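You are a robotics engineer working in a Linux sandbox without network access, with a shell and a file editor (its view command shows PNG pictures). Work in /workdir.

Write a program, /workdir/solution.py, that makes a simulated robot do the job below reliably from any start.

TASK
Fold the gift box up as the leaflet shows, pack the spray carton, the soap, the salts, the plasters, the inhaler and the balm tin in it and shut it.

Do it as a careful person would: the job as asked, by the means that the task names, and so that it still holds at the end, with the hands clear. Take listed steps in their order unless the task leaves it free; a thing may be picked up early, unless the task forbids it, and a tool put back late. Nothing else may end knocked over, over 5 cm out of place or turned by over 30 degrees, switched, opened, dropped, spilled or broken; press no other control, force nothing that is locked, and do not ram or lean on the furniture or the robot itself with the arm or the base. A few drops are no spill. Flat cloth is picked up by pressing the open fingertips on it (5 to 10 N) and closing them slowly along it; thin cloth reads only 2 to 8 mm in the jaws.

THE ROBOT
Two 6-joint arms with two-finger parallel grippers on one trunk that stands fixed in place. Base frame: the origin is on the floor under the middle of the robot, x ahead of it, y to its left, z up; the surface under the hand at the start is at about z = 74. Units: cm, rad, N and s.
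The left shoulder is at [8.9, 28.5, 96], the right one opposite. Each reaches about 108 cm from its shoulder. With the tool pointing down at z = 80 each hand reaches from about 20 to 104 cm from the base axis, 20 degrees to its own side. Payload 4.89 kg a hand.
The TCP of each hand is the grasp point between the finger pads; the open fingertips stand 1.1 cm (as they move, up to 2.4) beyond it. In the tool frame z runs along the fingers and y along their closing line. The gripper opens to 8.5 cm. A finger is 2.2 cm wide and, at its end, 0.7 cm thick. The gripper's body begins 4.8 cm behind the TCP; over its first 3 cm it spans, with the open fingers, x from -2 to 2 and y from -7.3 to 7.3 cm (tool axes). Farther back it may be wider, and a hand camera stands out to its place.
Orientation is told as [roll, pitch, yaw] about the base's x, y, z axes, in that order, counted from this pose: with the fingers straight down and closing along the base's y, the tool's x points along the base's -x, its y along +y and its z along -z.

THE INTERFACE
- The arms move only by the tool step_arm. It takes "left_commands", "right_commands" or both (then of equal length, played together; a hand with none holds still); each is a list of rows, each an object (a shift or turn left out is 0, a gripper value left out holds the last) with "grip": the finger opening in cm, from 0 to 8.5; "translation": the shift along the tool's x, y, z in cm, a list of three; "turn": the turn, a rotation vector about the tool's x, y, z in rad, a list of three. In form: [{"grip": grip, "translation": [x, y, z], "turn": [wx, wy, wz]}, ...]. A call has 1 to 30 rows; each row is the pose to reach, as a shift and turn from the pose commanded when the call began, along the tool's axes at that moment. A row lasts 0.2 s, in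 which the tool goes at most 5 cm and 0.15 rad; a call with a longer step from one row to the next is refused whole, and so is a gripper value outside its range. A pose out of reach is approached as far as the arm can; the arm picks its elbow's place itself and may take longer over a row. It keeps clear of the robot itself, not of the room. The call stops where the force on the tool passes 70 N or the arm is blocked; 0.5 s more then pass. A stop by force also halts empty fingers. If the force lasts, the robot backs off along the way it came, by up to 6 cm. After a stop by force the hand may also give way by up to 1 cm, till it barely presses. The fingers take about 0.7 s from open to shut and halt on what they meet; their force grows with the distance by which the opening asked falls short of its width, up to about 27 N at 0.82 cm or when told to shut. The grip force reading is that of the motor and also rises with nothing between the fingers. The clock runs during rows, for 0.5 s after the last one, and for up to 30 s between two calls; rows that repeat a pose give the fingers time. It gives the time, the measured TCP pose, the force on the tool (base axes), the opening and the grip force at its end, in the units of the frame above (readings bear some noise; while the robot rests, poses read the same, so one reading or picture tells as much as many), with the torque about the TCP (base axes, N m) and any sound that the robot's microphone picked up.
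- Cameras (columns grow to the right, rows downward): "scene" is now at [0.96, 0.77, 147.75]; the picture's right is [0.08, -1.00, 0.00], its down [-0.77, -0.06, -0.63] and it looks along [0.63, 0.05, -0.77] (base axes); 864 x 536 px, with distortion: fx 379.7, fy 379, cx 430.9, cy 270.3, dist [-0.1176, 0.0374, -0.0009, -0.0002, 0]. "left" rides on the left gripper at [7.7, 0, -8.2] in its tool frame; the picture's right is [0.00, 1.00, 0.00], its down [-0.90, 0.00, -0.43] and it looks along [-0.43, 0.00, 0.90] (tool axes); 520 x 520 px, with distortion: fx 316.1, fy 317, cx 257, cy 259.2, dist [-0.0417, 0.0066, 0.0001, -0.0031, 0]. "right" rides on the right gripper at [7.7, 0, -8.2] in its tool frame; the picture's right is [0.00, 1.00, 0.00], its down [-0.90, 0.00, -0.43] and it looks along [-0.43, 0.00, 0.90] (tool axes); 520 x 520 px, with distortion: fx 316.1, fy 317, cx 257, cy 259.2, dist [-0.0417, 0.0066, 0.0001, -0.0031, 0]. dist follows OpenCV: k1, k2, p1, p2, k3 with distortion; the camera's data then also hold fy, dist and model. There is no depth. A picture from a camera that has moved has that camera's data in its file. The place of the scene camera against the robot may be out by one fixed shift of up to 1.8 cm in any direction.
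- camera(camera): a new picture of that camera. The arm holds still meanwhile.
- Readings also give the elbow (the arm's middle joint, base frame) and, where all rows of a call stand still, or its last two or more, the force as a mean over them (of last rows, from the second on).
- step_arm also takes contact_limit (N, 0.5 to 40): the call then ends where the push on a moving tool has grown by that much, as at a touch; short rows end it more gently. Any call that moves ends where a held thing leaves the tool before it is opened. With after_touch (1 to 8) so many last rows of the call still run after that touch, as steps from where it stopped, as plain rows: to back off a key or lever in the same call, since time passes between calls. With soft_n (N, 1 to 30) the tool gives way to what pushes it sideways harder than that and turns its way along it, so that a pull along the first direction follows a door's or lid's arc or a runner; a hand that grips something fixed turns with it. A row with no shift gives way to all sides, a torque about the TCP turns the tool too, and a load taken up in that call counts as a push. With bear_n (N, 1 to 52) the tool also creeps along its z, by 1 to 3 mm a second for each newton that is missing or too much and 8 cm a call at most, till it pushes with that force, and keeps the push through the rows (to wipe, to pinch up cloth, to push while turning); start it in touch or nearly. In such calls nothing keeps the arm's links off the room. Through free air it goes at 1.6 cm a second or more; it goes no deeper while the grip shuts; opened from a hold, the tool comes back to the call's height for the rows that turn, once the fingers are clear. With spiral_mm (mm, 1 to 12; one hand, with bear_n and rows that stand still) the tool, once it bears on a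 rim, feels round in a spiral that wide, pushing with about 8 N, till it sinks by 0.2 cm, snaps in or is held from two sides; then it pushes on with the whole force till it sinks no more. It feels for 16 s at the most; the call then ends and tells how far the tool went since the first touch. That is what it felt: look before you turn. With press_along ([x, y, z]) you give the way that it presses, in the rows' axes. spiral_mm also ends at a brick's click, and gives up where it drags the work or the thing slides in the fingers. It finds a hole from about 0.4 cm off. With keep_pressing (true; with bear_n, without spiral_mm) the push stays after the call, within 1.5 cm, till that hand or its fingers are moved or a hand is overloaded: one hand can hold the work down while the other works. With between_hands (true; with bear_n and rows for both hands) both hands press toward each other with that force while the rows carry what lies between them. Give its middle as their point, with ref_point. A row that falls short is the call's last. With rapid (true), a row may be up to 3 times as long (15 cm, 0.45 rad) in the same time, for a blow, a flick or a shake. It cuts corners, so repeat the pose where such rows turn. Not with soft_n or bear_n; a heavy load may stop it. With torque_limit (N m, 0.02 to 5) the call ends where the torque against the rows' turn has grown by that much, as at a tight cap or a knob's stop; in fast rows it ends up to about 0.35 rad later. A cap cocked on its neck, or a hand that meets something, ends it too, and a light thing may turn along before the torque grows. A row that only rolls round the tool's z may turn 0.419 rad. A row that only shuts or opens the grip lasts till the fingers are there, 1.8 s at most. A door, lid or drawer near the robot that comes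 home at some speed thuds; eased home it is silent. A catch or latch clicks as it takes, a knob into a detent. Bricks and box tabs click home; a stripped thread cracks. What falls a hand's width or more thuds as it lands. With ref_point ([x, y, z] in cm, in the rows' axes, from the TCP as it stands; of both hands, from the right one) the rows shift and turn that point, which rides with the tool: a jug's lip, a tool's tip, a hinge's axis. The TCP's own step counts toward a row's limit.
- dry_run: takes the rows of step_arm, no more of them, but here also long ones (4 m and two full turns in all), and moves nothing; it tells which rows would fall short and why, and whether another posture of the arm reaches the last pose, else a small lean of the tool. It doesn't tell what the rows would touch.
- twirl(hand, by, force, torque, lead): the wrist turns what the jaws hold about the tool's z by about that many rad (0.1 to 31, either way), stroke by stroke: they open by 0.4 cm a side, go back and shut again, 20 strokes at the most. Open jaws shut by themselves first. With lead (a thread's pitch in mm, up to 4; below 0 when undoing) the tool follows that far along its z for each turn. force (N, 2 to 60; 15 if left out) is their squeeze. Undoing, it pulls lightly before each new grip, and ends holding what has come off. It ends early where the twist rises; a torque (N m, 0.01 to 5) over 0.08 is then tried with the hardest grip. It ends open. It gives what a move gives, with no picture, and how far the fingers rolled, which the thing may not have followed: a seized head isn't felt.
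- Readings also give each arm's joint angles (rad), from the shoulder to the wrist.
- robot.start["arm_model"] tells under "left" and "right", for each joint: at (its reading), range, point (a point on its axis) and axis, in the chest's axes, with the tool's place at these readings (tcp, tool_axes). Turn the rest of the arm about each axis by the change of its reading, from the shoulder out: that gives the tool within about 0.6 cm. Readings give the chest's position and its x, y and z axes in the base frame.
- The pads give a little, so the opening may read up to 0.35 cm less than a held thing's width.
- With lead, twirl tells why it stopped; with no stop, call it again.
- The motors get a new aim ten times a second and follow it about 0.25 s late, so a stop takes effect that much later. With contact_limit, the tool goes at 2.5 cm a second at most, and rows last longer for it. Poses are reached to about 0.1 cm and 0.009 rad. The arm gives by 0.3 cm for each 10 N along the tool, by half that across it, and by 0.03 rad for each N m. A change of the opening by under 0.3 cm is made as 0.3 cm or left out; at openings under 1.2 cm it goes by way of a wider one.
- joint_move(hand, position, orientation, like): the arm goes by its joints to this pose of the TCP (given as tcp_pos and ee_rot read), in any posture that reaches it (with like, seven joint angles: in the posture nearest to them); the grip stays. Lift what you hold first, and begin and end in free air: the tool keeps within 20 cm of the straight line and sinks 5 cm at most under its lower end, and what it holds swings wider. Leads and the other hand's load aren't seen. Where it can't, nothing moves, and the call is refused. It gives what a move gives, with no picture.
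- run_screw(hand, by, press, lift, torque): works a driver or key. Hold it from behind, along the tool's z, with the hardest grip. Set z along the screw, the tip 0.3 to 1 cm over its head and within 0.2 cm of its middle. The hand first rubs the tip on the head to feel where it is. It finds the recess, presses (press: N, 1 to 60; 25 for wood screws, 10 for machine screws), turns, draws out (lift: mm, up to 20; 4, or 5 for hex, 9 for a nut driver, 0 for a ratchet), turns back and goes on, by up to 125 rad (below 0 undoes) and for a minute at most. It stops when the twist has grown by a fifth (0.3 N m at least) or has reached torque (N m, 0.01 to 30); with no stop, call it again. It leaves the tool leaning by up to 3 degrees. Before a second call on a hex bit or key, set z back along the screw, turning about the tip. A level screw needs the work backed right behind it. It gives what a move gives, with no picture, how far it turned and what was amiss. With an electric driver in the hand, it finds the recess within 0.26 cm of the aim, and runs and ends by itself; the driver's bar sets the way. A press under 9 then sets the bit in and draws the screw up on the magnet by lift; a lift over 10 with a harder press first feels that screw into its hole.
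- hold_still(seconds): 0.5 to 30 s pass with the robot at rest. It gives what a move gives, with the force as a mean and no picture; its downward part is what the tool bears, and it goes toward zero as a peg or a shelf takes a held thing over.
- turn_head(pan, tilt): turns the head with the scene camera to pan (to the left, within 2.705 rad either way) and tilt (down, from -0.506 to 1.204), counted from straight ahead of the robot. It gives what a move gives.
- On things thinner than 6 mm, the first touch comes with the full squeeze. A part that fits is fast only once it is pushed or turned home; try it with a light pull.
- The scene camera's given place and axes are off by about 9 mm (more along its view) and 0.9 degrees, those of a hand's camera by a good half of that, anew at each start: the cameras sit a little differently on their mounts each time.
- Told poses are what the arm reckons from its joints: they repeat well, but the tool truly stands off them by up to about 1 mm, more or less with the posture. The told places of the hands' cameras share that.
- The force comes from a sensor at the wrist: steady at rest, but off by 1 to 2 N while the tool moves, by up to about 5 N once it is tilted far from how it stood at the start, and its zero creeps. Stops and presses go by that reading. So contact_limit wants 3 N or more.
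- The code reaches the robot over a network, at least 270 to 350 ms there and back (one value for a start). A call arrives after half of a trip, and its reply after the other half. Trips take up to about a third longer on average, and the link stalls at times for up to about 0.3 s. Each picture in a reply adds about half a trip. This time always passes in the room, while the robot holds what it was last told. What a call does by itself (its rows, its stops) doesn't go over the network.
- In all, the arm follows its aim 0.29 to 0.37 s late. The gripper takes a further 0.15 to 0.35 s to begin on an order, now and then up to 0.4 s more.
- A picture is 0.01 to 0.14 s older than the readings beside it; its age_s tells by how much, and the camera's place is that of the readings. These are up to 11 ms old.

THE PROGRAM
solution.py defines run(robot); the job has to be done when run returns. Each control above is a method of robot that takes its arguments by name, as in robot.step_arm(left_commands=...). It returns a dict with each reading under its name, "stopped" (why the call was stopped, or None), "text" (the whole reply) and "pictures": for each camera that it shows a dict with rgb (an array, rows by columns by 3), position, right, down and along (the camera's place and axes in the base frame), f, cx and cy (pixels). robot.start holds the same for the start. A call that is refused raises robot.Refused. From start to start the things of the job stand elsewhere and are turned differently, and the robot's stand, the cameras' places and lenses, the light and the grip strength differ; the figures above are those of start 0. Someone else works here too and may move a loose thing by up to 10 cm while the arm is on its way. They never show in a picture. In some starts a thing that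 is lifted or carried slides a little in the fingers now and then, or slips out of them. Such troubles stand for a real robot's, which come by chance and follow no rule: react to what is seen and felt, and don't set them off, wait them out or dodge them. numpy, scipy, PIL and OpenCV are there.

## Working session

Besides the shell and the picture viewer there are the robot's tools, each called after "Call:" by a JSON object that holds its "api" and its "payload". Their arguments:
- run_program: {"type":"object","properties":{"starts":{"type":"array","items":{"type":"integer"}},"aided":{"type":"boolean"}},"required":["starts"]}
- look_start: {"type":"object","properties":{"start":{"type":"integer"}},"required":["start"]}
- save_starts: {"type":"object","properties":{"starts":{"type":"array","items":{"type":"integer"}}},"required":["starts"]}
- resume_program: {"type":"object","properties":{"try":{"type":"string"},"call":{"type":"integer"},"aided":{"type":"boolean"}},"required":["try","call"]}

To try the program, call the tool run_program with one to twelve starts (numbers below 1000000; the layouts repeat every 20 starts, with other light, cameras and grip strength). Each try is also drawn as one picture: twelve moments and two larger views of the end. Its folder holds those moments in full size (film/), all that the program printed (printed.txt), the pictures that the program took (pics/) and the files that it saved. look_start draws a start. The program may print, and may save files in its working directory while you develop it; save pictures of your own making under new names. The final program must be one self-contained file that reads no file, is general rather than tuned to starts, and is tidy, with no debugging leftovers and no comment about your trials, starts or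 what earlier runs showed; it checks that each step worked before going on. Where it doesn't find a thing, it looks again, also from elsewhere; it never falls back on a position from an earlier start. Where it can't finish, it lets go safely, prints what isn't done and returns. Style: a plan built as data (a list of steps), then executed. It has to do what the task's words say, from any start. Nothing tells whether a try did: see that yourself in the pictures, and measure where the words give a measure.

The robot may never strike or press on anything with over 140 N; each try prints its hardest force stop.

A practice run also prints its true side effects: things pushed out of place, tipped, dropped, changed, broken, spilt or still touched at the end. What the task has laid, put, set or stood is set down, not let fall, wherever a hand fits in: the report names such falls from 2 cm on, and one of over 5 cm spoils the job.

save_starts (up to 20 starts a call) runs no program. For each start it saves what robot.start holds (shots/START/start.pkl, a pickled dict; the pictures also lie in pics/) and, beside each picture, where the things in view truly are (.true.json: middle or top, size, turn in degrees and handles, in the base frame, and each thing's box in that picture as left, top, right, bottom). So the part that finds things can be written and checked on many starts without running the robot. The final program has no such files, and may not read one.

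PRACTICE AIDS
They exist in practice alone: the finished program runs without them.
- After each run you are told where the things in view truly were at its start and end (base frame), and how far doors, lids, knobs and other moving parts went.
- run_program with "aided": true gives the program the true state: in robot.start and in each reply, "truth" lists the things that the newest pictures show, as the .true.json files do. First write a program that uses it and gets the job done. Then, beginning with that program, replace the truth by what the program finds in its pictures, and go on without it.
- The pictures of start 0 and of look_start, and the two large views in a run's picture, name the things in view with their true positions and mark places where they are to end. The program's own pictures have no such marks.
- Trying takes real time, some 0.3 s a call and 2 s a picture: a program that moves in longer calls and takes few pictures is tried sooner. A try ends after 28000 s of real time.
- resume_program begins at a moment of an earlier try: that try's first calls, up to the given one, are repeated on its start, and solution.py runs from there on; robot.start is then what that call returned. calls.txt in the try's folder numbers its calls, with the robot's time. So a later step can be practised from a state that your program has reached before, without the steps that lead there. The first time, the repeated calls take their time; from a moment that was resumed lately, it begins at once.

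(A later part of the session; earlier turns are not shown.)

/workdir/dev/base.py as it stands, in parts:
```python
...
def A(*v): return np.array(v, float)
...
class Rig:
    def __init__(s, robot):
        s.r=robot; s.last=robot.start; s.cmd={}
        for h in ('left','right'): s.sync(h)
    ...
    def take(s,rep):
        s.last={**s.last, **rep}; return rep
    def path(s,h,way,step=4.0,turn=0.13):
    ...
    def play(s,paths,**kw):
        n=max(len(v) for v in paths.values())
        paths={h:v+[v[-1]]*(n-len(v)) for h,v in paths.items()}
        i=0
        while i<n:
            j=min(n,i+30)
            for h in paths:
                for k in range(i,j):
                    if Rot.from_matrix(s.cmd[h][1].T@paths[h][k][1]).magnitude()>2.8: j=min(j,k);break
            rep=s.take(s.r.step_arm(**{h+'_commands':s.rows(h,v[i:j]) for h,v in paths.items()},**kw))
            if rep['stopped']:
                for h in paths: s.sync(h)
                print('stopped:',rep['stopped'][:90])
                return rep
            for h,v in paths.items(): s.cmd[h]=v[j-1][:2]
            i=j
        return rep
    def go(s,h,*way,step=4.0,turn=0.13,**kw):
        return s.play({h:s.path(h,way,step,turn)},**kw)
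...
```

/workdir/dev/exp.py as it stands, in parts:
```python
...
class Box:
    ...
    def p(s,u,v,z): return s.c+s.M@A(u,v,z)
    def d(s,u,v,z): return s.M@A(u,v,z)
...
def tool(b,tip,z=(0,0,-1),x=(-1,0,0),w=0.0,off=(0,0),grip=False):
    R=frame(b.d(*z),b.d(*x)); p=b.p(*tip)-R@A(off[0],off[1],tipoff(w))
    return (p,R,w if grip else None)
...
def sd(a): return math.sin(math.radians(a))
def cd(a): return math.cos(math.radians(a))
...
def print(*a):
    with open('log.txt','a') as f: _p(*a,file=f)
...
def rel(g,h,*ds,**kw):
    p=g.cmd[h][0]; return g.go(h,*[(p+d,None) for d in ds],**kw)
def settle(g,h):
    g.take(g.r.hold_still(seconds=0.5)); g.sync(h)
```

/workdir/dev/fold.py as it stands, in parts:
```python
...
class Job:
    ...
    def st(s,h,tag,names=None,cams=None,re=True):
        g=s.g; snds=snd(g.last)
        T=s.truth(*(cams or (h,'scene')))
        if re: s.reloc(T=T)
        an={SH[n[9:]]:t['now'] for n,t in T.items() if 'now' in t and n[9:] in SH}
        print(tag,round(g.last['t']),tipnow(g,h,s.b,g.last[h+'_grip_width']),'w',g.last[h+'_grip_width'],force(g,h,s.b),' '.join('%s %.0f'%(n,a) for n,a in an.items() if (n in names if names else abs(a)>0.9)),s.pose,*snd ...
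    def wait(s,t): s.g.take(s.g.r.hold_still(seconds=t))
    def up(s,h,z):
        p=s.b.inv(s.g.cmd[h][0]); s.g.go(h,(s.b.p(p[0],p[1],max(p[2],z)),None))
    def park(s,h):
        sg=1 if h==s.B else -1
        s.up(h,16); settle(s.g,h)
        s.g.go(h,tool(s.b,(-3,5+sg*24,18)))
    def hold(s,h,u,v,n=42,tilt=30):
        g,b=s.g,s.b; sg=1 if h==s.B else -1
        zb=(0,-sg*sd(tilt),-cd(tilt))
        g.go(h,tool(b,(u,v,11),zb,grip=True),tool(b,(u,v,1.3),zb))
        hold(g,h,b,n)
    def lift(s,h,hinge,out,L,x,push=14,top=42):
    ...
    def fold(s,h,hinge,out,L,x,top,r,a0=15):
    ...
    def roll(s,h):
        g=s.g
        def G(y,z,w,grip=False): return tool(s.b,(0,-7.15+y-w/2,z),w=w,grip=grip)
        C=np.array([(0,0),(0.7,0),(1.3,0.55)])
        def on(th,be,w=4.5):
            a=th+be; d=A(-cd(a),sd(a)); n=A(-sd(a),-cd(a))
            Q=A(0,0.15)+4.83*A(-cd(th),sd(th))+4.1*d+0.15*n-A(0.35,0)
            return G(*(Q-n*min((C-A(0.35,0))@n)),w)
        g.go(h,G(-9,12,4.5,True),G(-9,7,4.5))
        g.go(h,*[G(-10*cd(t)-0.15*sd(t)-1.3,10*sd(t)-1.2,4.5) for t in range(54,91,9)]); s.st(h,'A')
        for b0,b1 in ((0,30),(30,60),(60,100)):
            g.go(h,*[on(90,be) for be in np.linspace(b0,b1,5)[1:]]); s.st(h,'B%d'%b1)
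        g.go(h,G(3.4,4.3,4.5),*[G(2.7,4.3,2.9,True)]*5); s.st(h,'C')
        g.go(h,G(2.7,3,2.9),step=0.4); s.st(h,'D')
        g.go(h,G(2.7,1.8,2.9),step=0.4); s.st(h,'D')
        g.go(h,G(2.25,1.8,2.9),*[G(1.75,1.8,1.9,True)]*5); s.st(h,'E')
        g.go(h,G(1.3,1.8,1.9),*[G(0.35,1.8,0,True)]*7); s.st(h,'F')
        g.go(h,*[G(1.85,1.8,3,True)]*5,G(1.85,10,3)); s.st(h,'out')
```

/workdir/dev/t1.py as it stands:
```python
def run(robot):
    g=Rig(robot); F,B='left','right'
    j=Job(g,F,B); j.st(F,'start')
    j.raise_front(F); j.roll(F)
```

```bash
cd /workdir/dev; ./lg
```

```text
== 025_start0
start 211 [-12.48  -3.95   8.51] w 0.0 [ 0.7  0.1 -0.7] rbe 92 rs 88 rfe 93 ls 87 lfe 91 ([54.6, 14.9, 74.1], 7.5, 0)
  lifted [(0.67, (18.4), (3.2)), ((0.54), (13.8), (4.5)), ((0.59), (15.1), (7.4)), ((0.58), (12.6), (5.9))]
lift 226 [  0.04 -19.1    3.39] w 0.0 [ 0.1  0.2 -0.2] iw 12 rbe 92 wt 4 rs 88 ls 87 rfe 93 ([54.6, 14.8, 74.1], 7.5, 0)
up30 231 [  0.07 -16.55   3.77] w 0.0 [-0.4 -4.1  0.1] iw 26 wt 14 rbe 92 lbe 92 fw 10 rs 88 ls 87 ([54.6, 14.8, 74.1], 7.5, 0)
up50 234 [  0.07 -14.37   6.33] w 0.0 [ 0.3 -2.7 -0.7] iw 28 wt 16 rbe 92 lbe 92 fw 29 rs 88 ls 87 ([54.6, 14.8, 74.1], 7.5, 0)
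up75 237 [  0.05 -10.75   8.25] w 0.0 [ 0.7 -3.   1.8] iw 27 wt 15 rbe 92 fw 56 rs 88 ls 87 lfe 91 ([54.6, 14.8, 74.1], 7.5, 0)
up103 241 [ 0.05 -6.21  8.3 ] w 0.0 [ 1.3 -2.8  1.3] iw 23 wt 13 rbe 92 lbe 92 fw 91 lfe 91 rfe 93 ([54.6, 14.8, 74.1], 7.5, 0)
rest 254 [  0.04 -17.25  12.08] w 0.0 [ 0.7  0.1 -0.4] rbe 92 iw 13 rs 88 ls 86 wt 5 rfe 93 fw 51 ([54.6, 14.8, 74.1], 7.5, 0)
A 261 [  0.06 -10.86   8.83] w 4.44 [ 0.9 -1.1  0.6] iw 15 wt 7 rbe 92 lbe 92 fw 80 rs 88 ls 86 ([54.6, 14.8, 74.1], 7.5, 0)
B30 264 [ 0.07 -8.34  8.89] w 4.44 [ 0.8 -1.9  0.8] iw 20 wt 10 rbe 92 lbe 92 fw 91 lfe 91 rs 88 ([54.6, 14.8, 74.1], 7.5, 0)
B60 267 [ 0.11 -6.38  7.59] w 4.61 [ 0.4 -1.1  5.8] iw 33 wt 23 fw 91 rbe 92 lbe 92 lfe 91 rfe 93 ([54.6, 14.8, 74.1], 7.5, 0)
B100 270 [ 0.13 -5.63  4.72] w 4.56 [ 2.1 -0.3  4.8] wt 65 iw 38 fw 91 rbe 92 lbe 92 lfe 94 rfe 93 ([54.6, 14.8, 74.1], 7.5, 0)
C 273 [ 0.13 -5.85  4.49] w 3.05 [ 0.5 -0.4  4.5] wt 76 iw 36 fw 89 rbe 92 lbe 92 lfe 92 rfe 93 ([54.6, 14.8, 74.1], 7.5, 0)
stopped: stopped in row 4 (left hand): the held thing left the tool; the commanded pose is now the 
D 277 [ 0.16 -5.78  3.43] w 2.93 [-0.8  0.2  2.1] wt 94 iw 33 fw 90 rbe 92 lbe 92 lfe 92 rfe 92 ([54.6, 14.8, 74.1], 7.5, 0)
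D 280 [ 0.04 -5.9   1.97] w 2.93 [1.7 2.7 5.4] wt 98 iw 49 fw 90 rfe 92 lfe 91 rbe 92 lbe 92 ([54.6, 14.8, 74.1], 7.5, 0)
E 284 [ 0.02 -6.24  1.71] w 2.23 [2.5 6.3 0.5] wt 97 iw 62 fw 89 rfe 90 lfe 90 rbe 92 lbe 92 ([54.6, 14.8, 74.1], 7.5, 0)
stopped: stopped in row 2 (left hand): the held thing left the tool; the commanded pose is now the 
F 287 [ 0.04 -6.34  1.78] w 1.99 [ 3.2 -0.3  0. ] wt 89 iw 74 fw 89 rfe 90 lfe 90 rbe 92 lbe 92 ([54.6, 14.9, 74.1], 8.0, 0)
out 290 [-0.01 -6.75  9.97] w 2.95 [ 0.7 -0.1  0.1] iw 38 rbe 92 lbe 92 wt 56 fw 52 rs 88 ls 87 ([54.6, 14.9, 74.1], 8.0, 0)
```

```bash
cd /workdir/dev; awk '$2>249 && $2<258' ../runs/025_start0/calls.txt; python3 - <<'EOF'
s=open('base.py').read()
s=s.replace("""                print('stopped:',rep['stopped'][:90])
                return rep
""","""                print('stopped:',rep['stopped'][:70])
                if 'held thing' in rep['stopped'] and not s.carry:
                    i+=int(rep['stopped'].split('row ')[1].split()[0].strip(':'))-1; tries+=1
                    if tries<6:
                        paths={h:v[:i]+s.path(h,[v[i]])+v[i+1:] for h,v in paths.items()}; n=max(len(v) for v in paths.values()); continue
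                return rep
""").replace("        i=0\n","        i=0; tries=0\n").replace("s.cmd={}","s.cmd={}; s.carry=False")
s+='''    def grip(s,h,w):
        return s.take(s.r.step_arm(**{h+'_commands':[{'grip':w}]}))
'''
open('base.py','w').write(s)
s=open('fold.py').read()
i=s.index("        g.go(h,G(3.4,4.3,4.5)")
s=s[:i]+'''        g.go(h,G(3.4,4.3,4.5)); g.grip(h,3.0); s.st(h,'C')
        g.go(h,G(2.8,4.3,3),G(2.8,1.7,3),step=0.4); s.st(h,'D')
        g.go(h,G(2.3,1.7,3),step=0.2); g.grip(h,1.9); s.st(h,'E')
        g.go(h,G(1.3,1.7,1.9),step=0.2); s.st(h,'E2'); g.grip(h,0); s.st(h,'F')
        g.grip(h,3); s.st(h,'open'); g.go(h,G(1.85,10,3)); s.st(h,'out')
'''
open('fold.py','w').write(s)
EOF
sed -i 's/j.raise_front(F); //' t1.py; ./mk
```

```text
105 250.7 s hold_still
106 253.5 s step_arm
107 253.9 s camera
108 254.5 s camera
```

Call:
{"api": "resume_program", "payload": {"try": "025_start0", "call": 106, "aided": true}}

```text
start 0: the program ran to its end; ended at 303 s after 43 calls; force stops 0; side effects: gift box is still touched; picture: runs/026_start0/film.png
truly, at the start (base frame, cm): gift box middle [54.3, 14.7, 74.1], turned -172.0 degrees; spray carton middle [39.7, 43.0, 75.6], turned 90.0 degrees; gift box inside top [54.3, 14.5, 74.3], turned -172.0 degrees; soap middle [82.0, 25.3, 75.0], turned -8.0 degrees; salts middle [50.3, -37.2, 75.1], turned -161.0 degrees; plasters middle [45.7, -17.8, 74.8], turned 130.0 degrees; inhaler middle [60.1, -35.5, 75.1], turned -140.0 degrees; balm tin middle [73.9, 22.7, 74.9], turned 73.0 degrees; box leaflet middle [81.9, -7.6, 87.3], turned -88.0 degrees; gift box lid flap middle [57.8, -12.3, 74.1], turned to 0.0 degrees (shut 90.0, open 0.0); gift box left front ear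 middle [64.9, 25.9, 74.1], turned to -0.0 degrees (shut 90.0, open 0.0); gift box lid middle [56.7, -3.8, 74.1], turned to 0.0 degrees (shut 90.0, open 0.0); gift box inner wall middle [52.3, 29.6, 74.1], turned to 0.0 degrees (shut 90.0, open 0.0); gift box left lid wing middle [67.7, -2.6, 74.1], turned to 0.0 degrees (shut 90.0, open 0.0); gift box wall top middle [52.6, 26.9, 74.1], turned to -0.0 degrees (shut 90.0, open 0.0); wooden tray middle [55.0, 61.8, 75.5], turned -90.0 degrees
truly, at the end (base frame, cm): gift box middle [54.6, 15.0, 74.1], turned -172.0 degrees; spray carton middle [39.7, 43.0, 75.6], turned 90.0 degrees; gift box inside top [54.6, 14.8, 74.3], turned -172.0 degrees; soap middle [82.0, 25.3, 75.0], turned -8.0 degrees; salts middle [50.3, -37.2, 75.1], turned -161.0 degrees; plasters middle [45.7, -17.8, 74.8], turned 130.0 degrees; inhaler middle [60.1, -35.5, 75.1], turned -140.0 degrees; balm tin middle [73.9, 22.7, 74.9], turned 73.0 degrees; gift box back wall middle [55.9, 5.5, 74.1], turned to 0.4 degrees (shut 90.0, open 0.0); gift box inner wall middle [53.6, 22.7, 79.7], turned to 42.2 degrees (shut 90.0, open 0.0); gift box right back ear middle [48.6, 7.4, 76.6], turned to 92.2 degrees (shut 90.0, open 0.0); gift box left back ear middle [62.6, 9.3, 76.7], turned to 92.0 degrees (shut 90.0, open 0.0); gift box wall top middle [53.3, 24.8, 78.3], turned to 56.7 degrees (shut 90.0, open 0.0); gift box front wall middle [53.4, 23.5, 76.1], turned to 52.4 degrees (shut 90.0, open 0.0); gift box right side middle [45.0, 13.6, 76.6], turned to 88.0 degrees (shut 90.0, open 0.0); gift box left side middle [64.3, 16.3, 76.6], turned to 86.6 degrees (shut 90.0, open 0.0)
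truly, parts that move: gift box lid flap turns from 90 (shut) to 0 (open) degrees: 0 at the start, 0 to 0 on the way, 0 at the end; gift box left front ear turns from 90 (shut) to 0 (open) degrees: -0 at the start, -0 to 93.9 on the way, 89.5 at the end; gift box lid turns from 90 (shut) to 0 (open) degrees: 0 at the start, -0.1 to 0 on the way, -0.1 at the end; gift box inner wall turns from 90 (shut) to 0 (open) degrees: 0 at the start, 0 to 79 on the way, 42.2 at the end; gift box left lid wing turns from 90 (shut) to 0 (open) degrees: 0 at the start, 0 to 0 on the way, 0 at the end; gift box wall top turns from 90 (shut) to 0 (open) degrees: -0 at the start, -0 to 98.2 on the way, 56.7 at the end; gift box back wall turns from 90 (shut) to 0 (open) degrees: 0.2 at the start, 0.2 to 0.4 on the way, 0.4 at the end; gift box right back ear turns from 90 (shut) to 0 (open) degrees: 92.3 at the start, 92.2 to 92.3 on the way, 92.2 at the end
```

```bash
cd /workdir/dev; ./lg
```

```text
== 026_start0
start 254 [  0.05 -17.26  12.06] w 0.0 [ 0.7  0.1 -0.4] rbe 92 iw 13 rs 88 ls 86 wt 5 rfe 93 fw 51 ([54.6, 14.8, 74.1], 7.5, 0)
A 262 [ -0.   -10.85   8.77] w 4.44 [ 0.7 -0.4  0.5] iw 15 wt 7 rbe 92 lbe 92 fw 80 rs 88 ls 86 ([54.6, 14.8, 74.1], 7.5, 0)
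B30 265 [ 0.02 -8.38  8.88] w 4.44 [ 0.6 -2.3 -0.1] iw 19 wt 10 rbe 92 lbe 92 fw 91 rfe 93 lfe 91 ([54.6, 14.8, 74.1], 7.5, 0)
B60 268 [ 0.04 -6.3   7.56] w 4.61 [-0.3 -0.4  5.5] iw 33 wt 23 fw 91 rbe 92 lbe 92 rfe 93 lfe 91 ([54.6, 14.8, 74.1], 7.5, 0)
B100 271 [ 0.02 -5.61  4.65] w 4.56 [1.8 0.7 5. ] wt 66 iw 38 fw 91 rbe 92 lbe 92 rfe 93 lfe 94 ([54.6, 14.8, 74.1], 7.5, 0)
C 275 [ 0.04 -5.9   4.34] w 3.19 [0.8 1.  4.7] wt 79 iw 36 fw 87 rbe 92 lbe 92 rfe 90 lfe 90 ([54.6, 14.8, 74.1], 7.5, 0)
stopped: stopped in row 6 (left hand): the held thing left the tool; the comman
D 280 [ 0.08 -5.81  1.9 ] w 3.07 [1.6 3.1 5.1] wt 98 iw 48 fw 91 rfe 92 lfe 92 rbe 92 lbe 92 ([54.6, 14.8, 74.1], 7.5, 0)
E 285 [-0.01 -6.21  1.64] w 2.23 [1.5 3.6 2.4] wt 97 iw 62 fw 89 rfe 90 lfe 90 rbe 92 lbe 92 ([54.6, 14.8, 74.1], 7.5, 0)
stopped: stopped in row 3 (left hand): the held thing left the tool; the comman
stopped: stopped in row 1 (left hand): the held thing left the tool; the comman
stopped: stopped in row 1 (left hand): the held thing left the tool; the comman
E2 294 [ 0.01 -6.21  1.69] w 2.16 [ 1.9 12.5  0.6] wt 96 iw 64 fw 89 rfe 90 lfe 90 rbe 92 lbe 92 ([54.6, 15.0, 74.1], 8.0, 0)
F 296 [-0.01 -6.32  1.72] w 1.97 [ 1.8 -0.6  0.5] wt 85 iw 79 fw 89 rfe 90 lfe 90 rbe 92 lbe 92 ([54.6, 15.0, 74.1], 8.0, 0)
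open 299 [ 0.06 -6.26  1.82] w 3.0 [2.  2.2 0.9] wt 84 iw 70 fw 88 rfe 90 lfe 90 rbe 92 lbe 92 ([54.6, 15.0, 74.1], 8.0, 0)
out 302 [-0.08 -6.66  9.96] w 2.95 [ 0.5 -0.1 -0.4] iw 42 rbe 92 lbe 92 wt 57 fw 52 rs 88 ls 87 ([54.6, 15.0, 74.1], 8.0, 0)
```

```bash
cd /workdir/dev; ls ../runs/026_start0/pics | grep png | tr '\n' ' '; awk '$2>283 && $2<298' ../runs/026_start0/calls.txt | tr '\n' ';'; ./ls_ left 5,8,10 3 1
```

```text
133_scene.png 134_left.png 135_scene.png 138_left.png 139_scene.png 141_left.png 142_scene.png 144_left.png 145_scene.png 147_left.png 148_scene.png 151_left.png 152_scene.png 155_left.png 156_scene.png 159_left.png 160_scene.png 165_left.png 166_scene.png 168_left.png 169_scene.png 171_left.png 172_scene.png 174_left.png 175_scene.png 132 285.1 s step_arm;133 285.4 s camera;134 285.9 s camera;135 288.4 s step_arm;136 290.3 s step_arm;137 292.2 s step_arm;138 293.5 s step_arm;139 293.9 s camera;140 294.4 s camera;141 296.2 s step_arm;142 296.6 s camera;143 297.2 s camera;12
```

View /tmp/a.png

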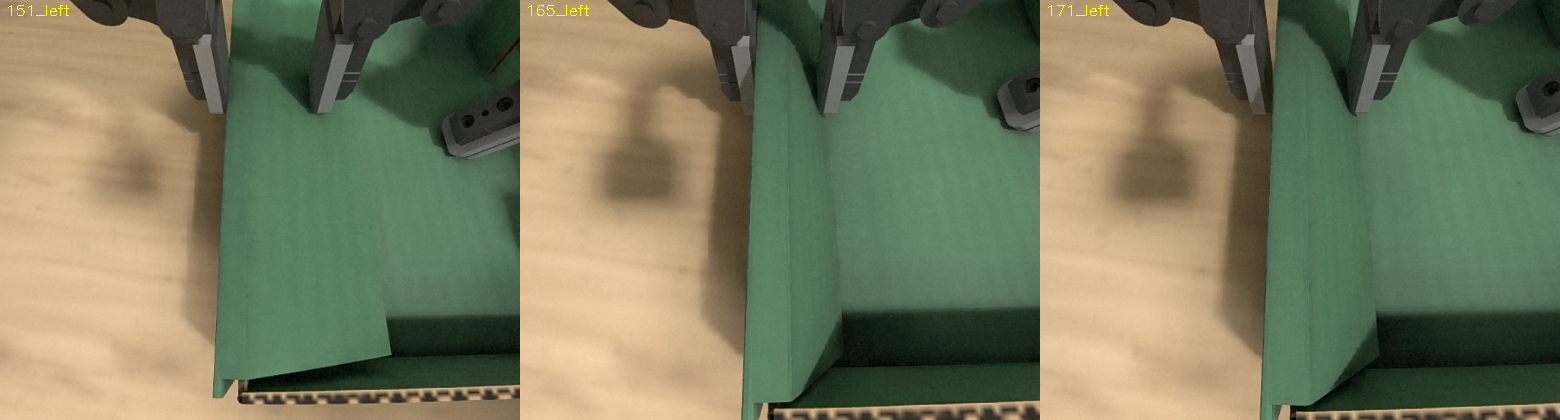

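```bash
cd /workdir/dev; cat > t1.py <<'EOF'
def run(robot):
    g=Rig(robot); F,B='left','right'; h=F
    j=Job(g,F,B); N=['fw','wt','iw']
    def G(y,z,w,grip=False): return tool(j.b,(0,-7.15+y-w/2,z),w=w,grip=grip)
    g.grip(h,0); j.st(h,'sq',N); print(g.last[h+'_finger_force'])
    j.wait(5); j.st(h,'wait',N)
    for dz in (0.15,0.15,0.2):
        rel(g,h,Z*dz); j.st(h,'up',N)
    g.grip(h,3); j.st(h,'open',N)
    g.go(h,G(2.5,1.7,3),G(2.5,0.6,3),step=0.3); j.st(h,'low',N)
    g.grip(h,0); j.st(h,'sq',N); print(g.last[h+'_finger_force'])
    for k in range(3): rel(g,h,j.b.d(0,-0.25,0)); j.st(h,'out',N)
    for dz in (0.15,0.15,0.2):
        rel(g,h,Z*dz); j.st(h,'up',N)
    g.grip(h,3); j.st(h,'open',N)
EOF
./mk
```

```text
(no output)
```

Call:
{"api": "resume_program", "payload": {"try": "026_start0", "call": 132, "aided": true}}

```text
start 0: the program ran to its end; ended at 331 s after 46 calls; force stops 0; side effects: gift box is still touched; picture: runs/027_start0/film.png
truly, at the start (base frame, cm): gift box middle [54.3, 14.7, 74.1], turned -172.0 degrees; spray carton middle [39.7, 43.0, 75.6], turned 90.0 degrees; gift box inside top [54.3, 14.5, 74.3], turned -172.0 degrees; soap middle [82.0, 25.3, 75.0], turned -8.0 degrees; salts middle [50.3, -37.2, 75.1], turned -161.0 degrees; plasters middle [45.7, -17.8, 74.8], turned 130.0 degrees; inhaler middle [60.1, -35.5, 75.1], turned -140.0 degrees; balm tin middle [73.9, 22.7, 74.9], turned 73.0 degrees; box leaflet middle [81.9, -7.6, 87.3], turned -88.0 degrees; gift box lid flap middle [57.8, -12.3, 74.1], turned to 0.0 degrees (shut 90.0, open 0.0); gift box left front ear middle [64.9, 25.9, 74.1], turned to -0.0 degrees (shut 90.0, open 0.0); gift box lid middle [56.7, -3.8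, 74.1], turned to 0.0 degrees (shut 90.0, open 0.0); gift box inner wall middle [52.3, 29.6, 74.1], turned to 0.0 degrees (shut 90.0, open 0.0); gift box left lid wing middle [67.7, -2.6, 74.1], turned to 0.0 degrees (shut 90.0, open 0.0); gift box wall top middle [52.6, 26.9, 74.1], turned to -0.0 degrees (shut 90.0, open 0.0); wooden tray middle [55.0, 61.8, 75.5], turned -90.0 degrees
truly, at the end (base frame, cm): gift box middle [54.7, 14.9, 74.1], turned -172.0 degrees; spray carton middle [39.7, 43.0, 75.6], turned 90.0 degrees; gift box inside top [54.7, 14.7, 74.3], turned -172.0 degrees; soap middle [82.0, 25.3, 75.0], turned -8.0 degrees; salts middle [50.3, -37.2, 75.1], turned -161.0 degrees; plasters middle [45.7, -17.8, 74.8], turned 130.0 degrees; inhaler middle [60.1, -35.5, 75.1], turned -140.0 degrees; balm tin middle [73.9, 22.7, 74.9], turned 73.0 degrees; gift box inner wall middle [53.8, 21.3, 76.7], turned to 100.3 degrees (shut 90.0, open 0.0); gift box front wall middle [53.7, 22.0, 76.6], turned to 89.5 degrees (shut 90.0, open 0.0); gift box wall top middle [53.7, 21.7, 79.0], turned to 78.7 degrees (shut 90.0, open 0.0); gift box back wall middle [55.9, 5.4, 74.2], turned to 0.6 degrees (shut 90.0, open 0.0); gift box right front ear middle [47.0, 20.7, 76.6], turned to 89.6 degrees (shut 90.0, open 0.0); gift box right back ear middle [48.6, 7.3, 76.6], turned to 92.2 degrees (shut 90.0, open 0.0); gift box left back ear middle [62.5, 9.1, 76.6], turned to 92.0 degrees (shut 90.0, open 0.0); gift box right side middle [45.0, 13.6, 76.6], turned to 88.7 degrees (shut 90.0, open 0.0)
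truly, parts that move: gift box lid flap turns from 90 (shut) to 0 (open) degrees: 0 at the start, 0 to 0 on the way, 0 at the end; gift box left front ear turns from 90 (shut) to 0 (open) degrees: -0 at the start, -0 to 93.9 on the way, 89.6 at the end; gift box lid turns from 90 (shut) to 0 (open) degrees: 0 at the start, 0 to 0 on the way, 0 at the end; gift box inner wall turns from 90 (shut) to 0 (open) degrees: 0 at the start, 0 to 109.8 on the way, 100.3 at the end; gift box left lid wing turns from 90 (shut) to 0 (open) degrees: 0 at the start, 0 to 0 on the way, 0 at the end; gift box wall top turns from 90 (shut) to 0 (open) degrees: -0 at the start, -0 to 98.2 on the way, 78.7 at the end; gift box back wall turns from 90 (shut) to 0 (open) degrees: 0.2 at the start, 0.2 to 0.6 on the way, 0.6 at the end; gift box right back ear turns from 90 (shut) to 0 (open) degrees: 92.3 at the start, 92.2 to 92.3 on the way, 92.2 at the end
```

```bash
cd /workdir/dev; ./lg
```

```text
== 027_start0
sq 287 [-0.02 -6.27  1.65] w 2.11 [-2.8  1.2  4.6] wt 92 iw 69 fw 89 ([54.6, 14.8, 74.1], 7.5, 0)
22.7
wait 294 [-0.1  -6.48  1.69] w 1.8 [ 1.1 -2.2  4.8] wt 80 iw 87 fw 89 ([54.7, 14.8, 74.1], 7.5, 0)
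up 296 [-0.1  -6.5   1.69] w 1.73 [-0.2 -3.8  3.1] wt 77 iw 90 fw 89 ([54.7, 14.8, 74.1], 7.5, 0)
up 299 [-0.1  -6.54  1.69] w 1.63 [ 0.7 -4.  -2.5] wt 76 iw 93 fw 90 ([54.7, 14.8, 74.1], 7.5, 0)
up 302 [-0.12 -6.79  1.71] w 0.91 [  1.3 -10.9  -6.1] wt 70 iw 110 fw 90 ([54.7, 14.8, 74.1], 7.5, 0)
open 305 [-0.14 -6.76  1.83] w 3.05 [0.9 0.2 0.5] wt 76 iw 103 fw 90 ([54.7, 14.8, 74.1], 7.5, 0)
low 309 [ 0.03 -6.31  0.55] w 3.05 [-0.3 -0.   0.3] iw 102 fw 90 wt 77 ([54.7, 14.8, 74.1], 7.5, 0)
sq 312 [-0.01 -6.8   0.46] w 0.91 [ -0.4 -14.9   4. ] iw 102 fw 90 wt 78 ([54.7, 14.8, 74.1], 7.5, 0)
26.9
out 314 [ 0.   -6.78  0.46] w 0.91 [-0.6 -5.9  0.3] iw 102 fw 90 wt 78 ([54.7, 14.8, 74.1], 7.5, 0)
out 317 [ 0.   -6.78  0.46] w 0.91 [-2.9 -1.3  4. ] iw 102 fw 90 wt 78 ([54.7, 14.8, 74.1], 7.5, 0)
out 319 [ 0.01 -6.79  0.45] w 0.91 [ 1.3  7.8 -0.1] iw 102 fw 90 wt 79 ([54.7, 14.8, 74.1], 7.5, 0)
up 322 [ 0.02 -6.82  0.46] w 0.91 [-0.8  7.5 -1.1] iw 102 fw 90 wt 79 ([54.7, 14.8, 74.1], 7.5, 0)
up 324 [ 0.02 -6.84  0.46] w 0.91 [ 1.8  5.4 -5.2] iw 102 fw 90 wt 79 ([54.7, 14.8, 74.1], 7.5, 0)
up 326 [-0.03 -6.76  0.54] w 0.91 [ 0.7  7.  -9.9] iw 102 fw 90 wt 78 ([54.7, 14.9, 74.2], 7.5, 0)
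open 329 [-0.02 -6.75  0.71] w 3.05 [0.5 0.5 0.3] iw 100 fw 90 wt 79 ([54.7, 14.9, 74.1], 7.5, 0)
```

```bash
cd /workdir/dev
awk '$2>296 && $2<306' ../runs/027_start0/calls.txt | tr '\n' ';'
cat > t1.py <<'EOF'
def run(robot):
    g=Rig(robot); F,B='left','right'; h=F
    j=Job(g,F,B); N=['fw','wt','iw','rs','ls']
    rep=g.go(h,(g.cmd[h][0]+Z*0.2,None)); print(rep['text'][-300:], list(rep)); j.st(h,'up',N)
    rep=g.grip(h,3);print(rep['text'][-300:]); j.st(h,'open',N)
    j.up(h,10); g.grip(h,0)
    g.go(h,tool(j.b,(0,-6.8,5.6)))
    for z in (5.0,4.7,4.4):
        rep=g.go(h,tool(j.b,(0,-6.8,z))); j.st(h,'press',N); print(rep['text'][-100:])
    j.wait(8); j.up(h,12); j.st(h,'free',N)
EOF
./mk
```

```text
140 296.3 s step_arm;141 296.6 s camera;142 297.2 s camera;143 298.6 s step_arm;144 299.1 s camera;145 299.6 s camera;146 301.9 s step_arm;147 302.3 s camera;148 302.8 s camera;149 305.4 s step_arm;150 305.9 s camera;
```

Call:
{"api": "resume_program", "payload": {"try": "027_start0", "call": 143, "aided": true}}

```text
start 0: the program ran to its end; ended at 329 s after 23 calls; force stops 0; side effects: gift box is still touched; picture: runs/028_start0/film.png
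truly, at the start (base frame, cm): gift box middle [54.3, 14.7, 74.1], turned -172.0 degrees; spray carton middle [39.7, 43.0, 75.6], turned 90.0 degrees; gift box inside top [54.3, 14.5, 74.3], turned -172.0 degrees; soap middle [82.0, 25.3, 75.0], turned -8.0 degrees; salts middle [50.3, -37.2, 75.1], turned -161.0 degrees; plasters middle [45.7, -17.8, 74.8], turned 130.0 degrees; inhaler middle [60.1, -35.5, 75.1], turned -140.0 degrees; balm tin middle [73.9, 22.7, 74.9], turned 73.0 degrees; box leaflet middle [81.9, -7.6, 87.3], turned -88.0 degrees; gift box lid flap middle [57.8, -12.3, 74.1], turned to 0.0 degrees (shut 90.0, open 0.0); gift box left front ear middle [64.9, 25.9, 74.1], turned to -0.0 degrees (shut 90.0, open 0.0); gift box lid middle [56.7, -3.8, 74.1], turned to 0.0 degrees (shut 90.0, open 0.0); gift box inner wall middle [52.3, 29.6, 74.1], turned to 0.0 degrees (shut 90.0, open 0.0); gift box left lid wing middle [67.7, -2.6, 74.1], turned to 0.0 degrees (shut 90.0, open 0.0); gift box wall top middle [52.6, 26.9, 74.1], turned to -0.0 degrees (shut 90.0, open 0.0); wooden tray middle [55.0, 61.8, 75.5], turned -90.0 degrees
truly, at the end (base frame, cm): gift box middle [54.7, 14.8, 74.1], turned -172.0 degrees; spray carton middle [39.7, 43.0, 75.6], turned 90.0 degrees; gift box inside top [54.7, 14.7, 74.3], turned -172.0 degrees; soap middle [82.0, 25.3, 75.0], turned -8.0 degrees; salts middle [50.3, -37.2, 75.1], turned -161.0 degrees; plasters middle [45.7, -17.8, 74.8], turned 130.0 degrees; inhaler middle [60.1, -35.5, 75.1], turned -140.0 degrees; balm tin middle [73.9, 22.7, 74.9], turned 73.0 degrees; gift box back wall middle [56.0, 5.3, 74.1], turned to 0.3 degrees (shut 90.0, open 0.0); gift box wall top middle [53.8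, 21.6, 79.0], turned to 81.6 degrees (shut 90.0, open 0.0); gift box right back ear middle [48.6, 7.2, 76.6], turned to 92.2 degrees (shut 90.0, open 0.0); gift box left back ear middle [62.5, 9.1, 76.6], turned to 92.0 degrees (shut 90.0, open 0.0); gift box inner wall middle [53.8, 21.2, 76.7], turned to 97.4 degrees (shut 90.0, open 0.0); gift box front wall middle [53.7, 21.9, 76.6], turned to 89.5 degrees (shut 90.0, open 0.0); gift box right side middle [45.1, 13.5, 76.6], turned to 88.8 degrees (shut 90.0, open 0.0); gift box left side middle [64.3, 16.1, 76.6], turned to 88.8 degrees (shut 90.0, open 0.0)
truly, parts that move: gift box lid flap turns from 90 (shut) to 0 (open) degrees: 0 at the start, 0 to 0 on the way, 0 at the end; gift box left front ear turns from 90 (shut) to 0 (open) degrees: -0 at the start, -0 to -0 on the way, -0 at the end; gift box lid turns from 90 (shut) to 0 (open) degrees: 0 at the start, 0 to 0 on the way, 0 at the end; gift box inner wall turns from 90 (shut) to 0 (open) degrees: 0 at the start, 0 to 110.4 on the way, 97.4 at the end; gift box left lid wing turns from 90 (shut) to 0 (open) degrees: 0 at the start, 0 to 0 on the way, 0 at the end; gift box wall top turns from 90 (shut) to 0 (open) degrees: -0 at the start, -0 to 97.1 on the way, 81.6 at the end; gift box front wall turns from 90 (shut) to 0 (open) degrees: 88.7 at the start, 88.7 to 90.5 on the way, 89.5 at the end; gift box back wall turns from 90 (shut) to 0 (open) degrees: 0.2 at the start, 0.2 to 0.3 on the way, 0.3 at the end
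```

```bash
cd /workdir/dev; ./lg 1 700
```

```text
== 028_start0
 angles: [0.454, 0.771, 0.0, 1.724, 2.691, 1.059, 0.365]
right_elbow: [32.3, -28.41, 126.53]
left joints allow a turn about the tool's z of: [3.316, -2.618]
chest position: [-0.03, 0.0, 96.01]
chest axes: [[1.0, 0.0, 0.0006], [0.0, 1.0, -0.0001], [-0.0006, 0.0001, 1.0]]
head pan, tilt: [0.08, 0.883] ['stopped', 'text', 't', 'left_tcp_pos', 'left_ee_rot', 'left_force', 'left_torque', 'left_grip_width', 'left_finger_force', 'left_joint angles', 'left_elbow', 'right_tcp_pos', 'right_ee_rot', 'right_force', 'right_still pressing with', 'right_torque', 'right_grip_width', 'right_finger_force', 'right_joint angles', 'right_elbow', "left joints allow a turn about the tool's z of", 'chest position', 'chest axes', 'head pan, tilt', 'truth', 'pictures']
up 300 [-0.1  -6.65  1.7 ] w 1.32 [ 1.6 -8.  -5.8] wt 70 iw 110 fw 90 rs 88 ([54.7, 14.8, 74.1], 7.5, 0)
gles: [0.454, 0.771, 0.0, 1.724, 2.691, 1.059, 0.365]
right_elbow: [32.29, -28.41, 126.41]
left joints allow a turn about the tool's z of: [3.316, -2.793]
chest position: [-0.04, -0.03, 96.01]
chest axes: [[1.0, 0.0, 0.0007], [0.0, 1.0, 0.0002], [-0.0007, -0.0002, 1.0]]
head pan, tilt: [0.08, 0.883]
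open 304 [-0.15 -6.76  1.81] w 3.05 [-0.   0.8 -0.2] wt 76 iw 103 fw 90 rs 89 ([54.7, 14.8, 74.1], 7.5, 0)
press 311 [ 0.02 -6.66  5.28] w 0.0 [1.  0.5 2.3] wt 79 iw 100 fw 90 rs 89 ([54.7, 14.8, 74.1], 7.5, 0)
xes: [[1.0, 0.0, 0.0007], [0.0, 1.0, 0.0002], [-0.0007, -0.0002, 1.0]]
head pan, tilt: [0.08, 0.883]
press 314 [ 0.01 -6.68  5.21] w 0.0 [-2.6 -0.8  8.8] wt 81 iw 98 fw 90 rs 89 ([54.7, 14.8, 74.1], 7.5, 0) heard: click, click
009], [0.0, 1.0, 0.0002], [-0.0009, -0.0002, 1.0]]
head pan, tilt: [0.08, 0.883]
heard: click, click
press 316 [ 0.01 -6.65  5.2 ] w 0.0 [-4.2 -0.8 14.8] wt 81 iw 98 fw 90 rs 89 ([54.7, 14.8, 74.1], 7.5, 0)
xes: [[1.0, 0.0, 0.0011], [0.0, 1.0, 0.0003], [-0.0011, -0.0003, 1.0]]
head pan, tilt: [0.08, 0.883]
free 328 [ 0.   -6.64  9.79] w 0.0 [ 0.7  0.1 -0.5] wt 82 iw 97 fw 90 rs 89 ls 89 ([54.7, 14.8, 74.1], 7.5, 0)
```

```bash
cd /workdir/dev
tail -1 ../runs/028_start0/calls.txt
cat >> fold.py <<'EOF'
    def flap(s,h,hinge,out,L,x,push,top):
        for k in range(3):
            ok=s.lift(h,hinge,out,L,x,push,45); s.st(h,'lift',['lw','rw','flap','lid'])
            if ok: break
        s.fold(h,hinge,out,L,x,top,L-1.0); s.wait(15); s.st(h,'over',['lw','rw','flap','lid'])
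        s.g.go(h,*[s.face(a) for a in np.linspace(top,88,6)[1:]]); s.up(h,11.5); s.st(h,'rest',['lw','rw','flap','lid'])
EOF
cat > t1.py <<'EOF'
def run(robot):
    g=Rig(robot); F,B='left','right'
    j=Job(g,F,B); j.st(F,'start')
    g.go(F,tool(j.b,(0,-6.0,5.8)),tool(j.b,(0,-6.0,4.6)),step=1); j.st(F,'press')
    j.park(F); j.park(B)
    g.go(F,tool(j.b,(0,10,16),(0,sd(30),-cd(30))))
    j.hold(F,0,16.5); j.st(F,'held')
    j.flap(B,(9.2,19),(1,0),3.92,(-1,0,0),14,172)
    j.flap(B,(-9.2,19),(-1,0),3.92,(-1,0,0),14,172)
    g.go(B,tool(j.b,(-5,30,12),x=(-1,1,0)))
    j.flap(B,(0,25.25),(0,1),3.95,(0,1,0),17,178)
    j.park(B)
EOF
./mk
```

```text
166 328.6 s camera
```

Call:
{"api": "resume_program", "payload": {"try": "028_start0", "call": 166, "aided": true}}

```text
start 0: the program ran to its end; ended at 484 s after 72 calls; force stops 0; side effects: gift box lid is still touched; picture: runs/029_start0/film.png
truly, at the start (base frame, cm): gift box middle [54.3, 14.7, 74.1], turned -172.0 degrees; spray carton middle [39.7, 43.0, 75.6], turned 90.0 degrees; gift box inside top [54.3, 14.5, 74.3], turned -172.0 degrees; soap middle [82.0, 25.3, 75.0], turned -8.0 degrees; salts middle [50.3, -37.2, 75.1], turned -161.0 degrees; plasters middle [45.7, -17.8, 74.8], turned 130.0 degrees; inhaler middle [60.1, -35.5, 75.1], turned -140.0 degrees; balm tin middle [73.9, 22.7, 74.9], turned 73.0 degrees; box leaflet middle [81.9, -7.6, 87.3], turned -88.0 degrees; gift box lid flap middle [57.8, -12.3, 74.1], turned to 0.0 degrees (shut 90.0, open 0.0); gift box left front ear middle [64.9, 25.9, 74.1], turned to -0.0 degrees (shut 90.0, open 0.0); gift box lid middle [56.7, -3.8, 74.1], turned to 0.0 degrees (shut 90.0, open 0.0); gift box inner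 wall middle [52.3, 29.6, 74.1], turned to 0.0 degrees (shut 90.0, open 0.0); gift box left lid wing middle [67.7, -2.6, 74.1], turned to 0.0 degrees (shut 90.0, open 0.0); gift box wall top middle [52.6, 26.9, 74.1], turned to -0.0 degrees (shut 90.0, open 0.0); wooden tray middle [55.0, 61.8, 75.5], turned -90.0 degrees
truly, at the end (base frame, cm): gift box middle [54.8, 14.8, 74.2], turned -172.0 degrees; spray carton middle [39.7, 43.0, 75.6], turned 90.0 degrees; gift box inside top [54.8, 14.6, 74.3], turned -172.0 degrees; soap middle [82.0, 25.3, 75.0], turned -8.0 degrees; salts middle [50.3, -37.2, 75.1], turned -161.0 degrees; plasters middle [45.7, -17.8, 74.8], turned 130.0 degrees; inhaler middle [60.1, -35.5, 75.1], turned -140.0 degrees; balm tin middle [73.9, 22.7, 74.9], turned 73.0 degrees; gift box lid middle [57.3, -3.7, 74.1], turned to 0.2 degrees (shut 90.0, open 0.0); gift box back wall middle [56.1, 5.3, 74.1], turned to -0.2 degrees (shut 90.0, open 0.0); gift box right lid wing middle [48.7, -5.1, 75.9], turned to 102.5 degrees (shut 90.0, open 0.0); gift box left lid wing middle [66.1, -2.7, 75.9], turned to 102.3 degrees (shut 90.0, open 0.0); gift box lid flap middle [58.2, -9.8, 76.1], turned to 103.6 degrees (shut 90.0, open 0.0); gift box left back ear middle [62.7, 9.1, 76.6], turned to 91.8 degrees (shut 90.0, open 0.0); gift box right back ear middle [48.8, 7.2, 76.6], turned to 92.1 degrees (shut 90.0, open 0.0); gift box left side middle [64.4, 16.1, 76.6], turned to 88.8 degrees (shut 90.0, open 0.0)
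truly, parts that move: gift box lid flap turns from 90 (shut) to 0 (open) degrees: 0 at the start, 0 to 172 on the way, 103.6 at the end; gift box left front ear turns from 90 (shut) to 0 (open) degrees: -0 at the start, -0 to -0 on the way, -0 at the end; gift box lid turns from 90 (shut) to 0 (open) degrees: 0 at the start, -0.1 to 0.2 on the way, 0.2 at the end; gift box inner wall turns from 90 (shut) to 0 (open) degrees: 0 at the start, 0 to 110.4 on the way, 97.3 at the end; gift box left lid wing turns from 90 (shut) to 0 (open) degrees: 0 at the start, 0 to 170.3 on the way, 102.3 at the end; gift box wall top turns from 90 (shut) to 0 (open) degrees: -0 at the start, -0 to 81.7 on the way, 81.7 at the end; gift box front wall turns from 90 (shut) to 0 (open) degrees: 89.4 at the start, 89.4 to 90.5 on the way, 89.5 at the end; gift box back wall turns from 90 (shut) to 0 (open) degrees: 0.3 at the start, -0.2 to 0.3 on the way, -0.2 at the end
```

```bash
cd /workdir/dev; ./lg
```

```text
== 029_start0
start 329 [-0.01 -6.63  9.77] w 0.0 [ 0.6  0.5 -0.5] wt 82 rbe 92 lbe 92 iw 97 fw 90 rs 89 ls 89 ([54.7, 14.8, 74.1], 7.5, 0)
press 333 [ 0.04 -5.84  4.82] w 0.0 [0.8 3.6 5.6] wt 82 iw 97 fw 90 rbe 92 lbe 92 rfe 90 rs 89 ([54.7, 14.8, 74.1], 7.5, 0)
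held 352 [ 0.05 16.49  0.39] w 0.0 [-8.  -7.  39.1] rbe 92 rs 89 ls 89 iw 97 ([54.6, 14.8, 74.1], 7.5, 0)
  lifted [(0.63, (22.0), (7.6)), ((0.33), (13.1), (10.5)), ((0.37), (12.0), (10.4)), ((0.45), (10.8), (9.5))]
lift 367 [14.92 19.03  2.4 ] w 0.0 [-0.6 -0.9 -0.4] lid 0 lw 19 rw 0 flap 0 ([54.6, 14.8, 74.2], 7.5, 0)
over 389 [ 7.43 18.92  0.81] w 0.0 [ 1.4 -0.7  2.1] lw 170 lid 0 flap 0 rw 0 ([54.6, 14.7, 74.2], 7.5, 0)
rest 394 [10.52 18.91  9.06] w 0.0 [-0.7 -0.8 -1.3] lid 0 lw 102 rw 0 flap 0 ([54.6, 14.7, 74.2], 7.5, 0)
  lifted [(0.63, (12.5), (2.2)), ((0.69), (13.5), (6.6)), ((0.71), (14.0), (8.7)), ((0.71), (16.2), (8.6))]
lift 407 [-15.28  18.91   2.24] w 0.0 [ 0.3 -1.1  0. ] lid 0 rw 12 lw 102 flap 0 ([54.8, 14.8, 74.2], 8.0, 0)
over 429 [-7.51 19.06  0.77] w 0.0 [-1.5 -0.5  3. ] rw 170 lid 0 lw 102 flap 0 ([54.8, 14.8, 74.2], 8.0, 0)
rest 434 [-10.58  19.02   9.06] w 0.0 [-0.3 -0.5 -0.6] lid 0 rw 103 lw 102 flap 0 ([54.8, 14.8, 74.2], 8.0, 0)
  lifted [(0.77, (19.2), (2.7)), ((0.68), (16.8), (6.4)), ((0.68), (18.1), (7.8)), ((0.64), (17.0), (6.9))]
lift 450 [-0.1  30.98  2.32] w 0.0 [-0.1 -1.3 -0.5] lid 0 flap 16 rw 103 lw 102 ([54.8, 14.8, 74.2], 8.0, 0)
over 472 [-0.06 23.45  0.67] w 0.0 [-0.   1.5  6.2] flap 172 lid 0 rw 102 lw 102 ([54.8, 14.8, 74.2], 8.0, 0)
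rest 477 [-0.04 26.65  9.13] w 0.0 [-0.5 -0.5 -0.8] lid 0 rw 102 lw 102 flap 104 ([54.8, 14.8, 74.2], 8.0, 0)
```

```bash
cd /workdir/dev; tail -1 ../runs/029_start0/calls.txt
cat >> fold.py <<'EOF'
    def hold_rim(s,h,n=15,u=0):
        g,b=s.g,s.b; z=A(0,sd(30),-cd(30)); x=(0,-1,0)
        c=A(u,-7.3,5.13)+0.35*A(0,-cd(30),-sd(30))
        g.go(h,tool(b,c+Z*7,z,x,grip=True),tool(b,c+Z*0.8,z,x))
        hold(g,h,b,n)
    def pinch_lid(s,h,top=48):
        g=s.g
        def P(t,w,grip=False,back=0):
            ph=103+t; tilt=max(13,t+5)
            hinge=A(0,7.15+18.1*cd(t),0.15+18.1*sd(t)); d=A(0,cd(90+tilt),sd(90+tilt))
            return tool(s.b,hinge+d*(1.3+back),-d,w=w,grip=grip)
        g.go(h,P(0,3,True,8),P(0,3)); g.grip(h,0); s.st(h,'pinch',['flap','lid','bw'])
        g.go(h,*[P(t,0.3) for t in np.linspace(0,top,13)[1:]]); s.wait(5); s.st(h,'raised',['flap','lid','bw'])
        g.go(h,*[P(t,0.3) for t in np.linspace(top,top*0.5,5)[1:]]); g.grip(h,3)
        g.go(h,P(top*0.5,3,back=5)); s.st(h,'let go',['flap','lid','bw'])
    def lidpose(s,t1,t2,r,dz=0):
        z=A(0,-sd(30),-cd(30)); xx=A(0,cd(30),-sd(30)); a=t1+t2
        d=A(0,cd(a),sd(a)); n=A(0,sd(a),-cd(a))
        end=A(0,7.15+4.8*cd(t1),0.15+4.8*sd(t1))+0.15*n
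        if a<60: q=end+13.3*d+(13.3-r)*z+A(0,-0.15,0)
        else: q=end+r*d
        if a<150: return tool(s.b,q+1.1*xx+Z*dz,z,xx)
        return tool(s.b,q+n*1.1*abs(xx@n)+1.1*xx*(1 if a<150 else 0)+Z*dz,z,xx)
    def push_up(s,h,a0=10):
        g=s.g; p=s.lidpose(a0,0,12)
        g.go(h,(p[0]+s.b.d(0,4,14),p[1],0),(p[0]+s.b.d(0,3,0),p[1]))
        g.go(h,*[s.lidpose(a,0,12) for a in np.linspace(a0,92,18)]); s.st(h,'back up')
    def shut(s,h):
        g=s.g; N=['flap','lid','bw','lw','rw','ls','rs','fw','wt']
        prev=0
        for t in (30,50,65,72,78,84,88,91,94):
            g.go(h,*[s.lidpose(90,x,np.interp(x,(0,60),(12,10))) for x in np.linspace(prev,t,max(2,int((t-prev)/5)+1))[1:]]); prev=t; s.st(h,'shut%d'%t,N)
EOF
cat > t1.py <<'EOF'
def run(robot):
    g=Rig(robot); F,B='left','right'
    j=Job(g,F,B); j.st(F,'start')
    j.up(F,14); settle(g,F); j.hold_rim(F); j.st(F,'rim')
    j.pinch_lid(B); j.up(B,24); j.push_up(B); j.shut(B)
    j.wait(10); j.up(B,16); j.st(B,'free'); j.park(F); j.wait(20); j.st(B,'free')
EOF
./mk
```

```text
238 484.1 s step_arm
```

Call:
{"api": "resume_program", "payload": {"try": "029_start0", "call": 238, "aided": true}}

```text
start 0: the program ran to its end; ended at 597 s after 64 calls; force stops 1, the hardest at 72 N; side effects: gift box lid is still touched; picture: runs/030_start0/film.png
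truly, at the start (base frame, cm): gift box middle [54.3, 14.7, 74.1], turned -172.0 degrees; spray carton middle [39.7, 43.0, 75.6], turned 90.0 degrees; gift box inside top [54.3, 14.5, 74.3], turned -172.0 degrees; soap middle [82.0, 25.3, 75.0], turned -8.0 degrees; salts middle [50.3, -37.2, 75.1], turned -161.0 degrees; plasters middle [45.7, -17.8, 74.8], turned 130.0 degrees; inhaler middle [60.1, -35.5, 75.1], turned -140.0 degrees; balm tin middle [73.9, 22.7, 74.9], turned 73.0 degrees; box leaflet middle [81.9, -7.6, 87.3], turned -88.0 degrees; gift box lid flap middle [57.8, -12.3, 74.1], turned to 0.0 degrees (shut 90.0, open 0.0); gift box left front ear middle [64.9, 25.9, 74.1], turned to -0.0 degrees (shut 90.0, open 0.0); gift box lid middle [56.7, -3.8, 74.1], turned to 0.0 degrees (shut 90.0, open 0.0); gift box inner wall middle [52.3, 29.6, 74.1], turned to 0.0 degrees (shut 90.0, open 0.0); gift box left lid wing middle [67.7, -2.6, 74.1], turned to 0.0 degrees (shut 90.0, open 0.0); gift box wall top middle [52.6, 26.9, 74.1], turned to -0.0 degrees (shut 90.0, open 0.0); wooden tray middle [55.0, 61.8, 75.5], turned -90.0 degrees
truly, at the end (base frame, cm): gift box middle [55.0, 15.0, 74.1], turned -171.0 degrees; spray carton middle [39.7, 43.0, 75.6], turned 90.0 degrees; soap middle [82.0, 25.3, 75.0], turned -8.0 degrees; salts middle [50.3, -37.2, 75.1], turned -161.0 degrees; plasters middle [45.7, -17.8, 74.8], turned 130.0 degrees; inhaler middle [60.1, -35.5, 75.1], turned -140.0 degrees; balm tin middle [73.9, 22.7, 74.9], turned 73.0 degrees; gift box lid flap middle [54.5, 18.3, 85.9], turned to 94.1 degrees (shut 90.0, open 0.0); gift box lid middle [55.5, 12.2, 83.2], turned to 58.8 degrees (shut 90.0, open 0.0); gift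 box right lid wing middle [46.5, 12.2, 82.0], turned to 102.4 degrees (shut 90.0, open 0.0); gift box left lid wing middle [64.0, 14.9, 82.0], turned to 102.2 degrees (shut 90.0, open 0.0); gift box wall top middle [54.0, 21.8, 78.9], turned to 94.9 degrees (shut 90.0, open 0.0); gift box inner wall middle [54.0, 21.4, 76.5], turned to 84.2 degrees (shut 90.0, open 0.0); gift box front wall middle [53.9, 22.1, 76.6], turned to 89.4 degrees (shut 90.0, open 0.0); gift box back wall middle [56.2, 7.5, 76.5], turned to 80.9 degrees (shut 90.0, open 0.0); gift box right side middle [45.5, 13.5, 76.6], turned to 89.8 degrees (shut 90.0, open 0.0)
truly, parts that move: gift box lid flap turns from 90 (shut) to 0 (open) degrees: 0 at the start, 0 to 172 on the way, 94.1 at the end; gift box left front ear turns from 90 (shut) to 0 (open) degrees: -0 at the start, -0 to -0 on the way, -0 at the end; gift box lid turns from 90 (shut) to 0 (open) degrees: 0 at the start, -0.5 to 71.6 on the way, 58.8 at the end; gift box inner wall turns from 90 (shut) to 0 (open) degrees: 0 at the start, 0 to 97.4 on the way, 84.2 at the end; gift box left lid wing turns from 90 (shut) to 0 (open) degrees: 0 at the start, 0 to 170.3 on the way, 102.2 at the end; gift box wall top turns from 90 (shut) to 0 (open) degrees: -0 at the start, -0 to 95.1 on the way, 94.9 at the end; gift box back wall turns from 90 (shut) to 0 (open) degrees: 0.3 at the start, -0.2 to 91.3 on the way, 80.9 at the end; gift box right back ear turns from 90 (shut) to 0 (open) degrees: 92.2 at the start, 92.1 to 92.2 on the way, 92.1 at the end
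```

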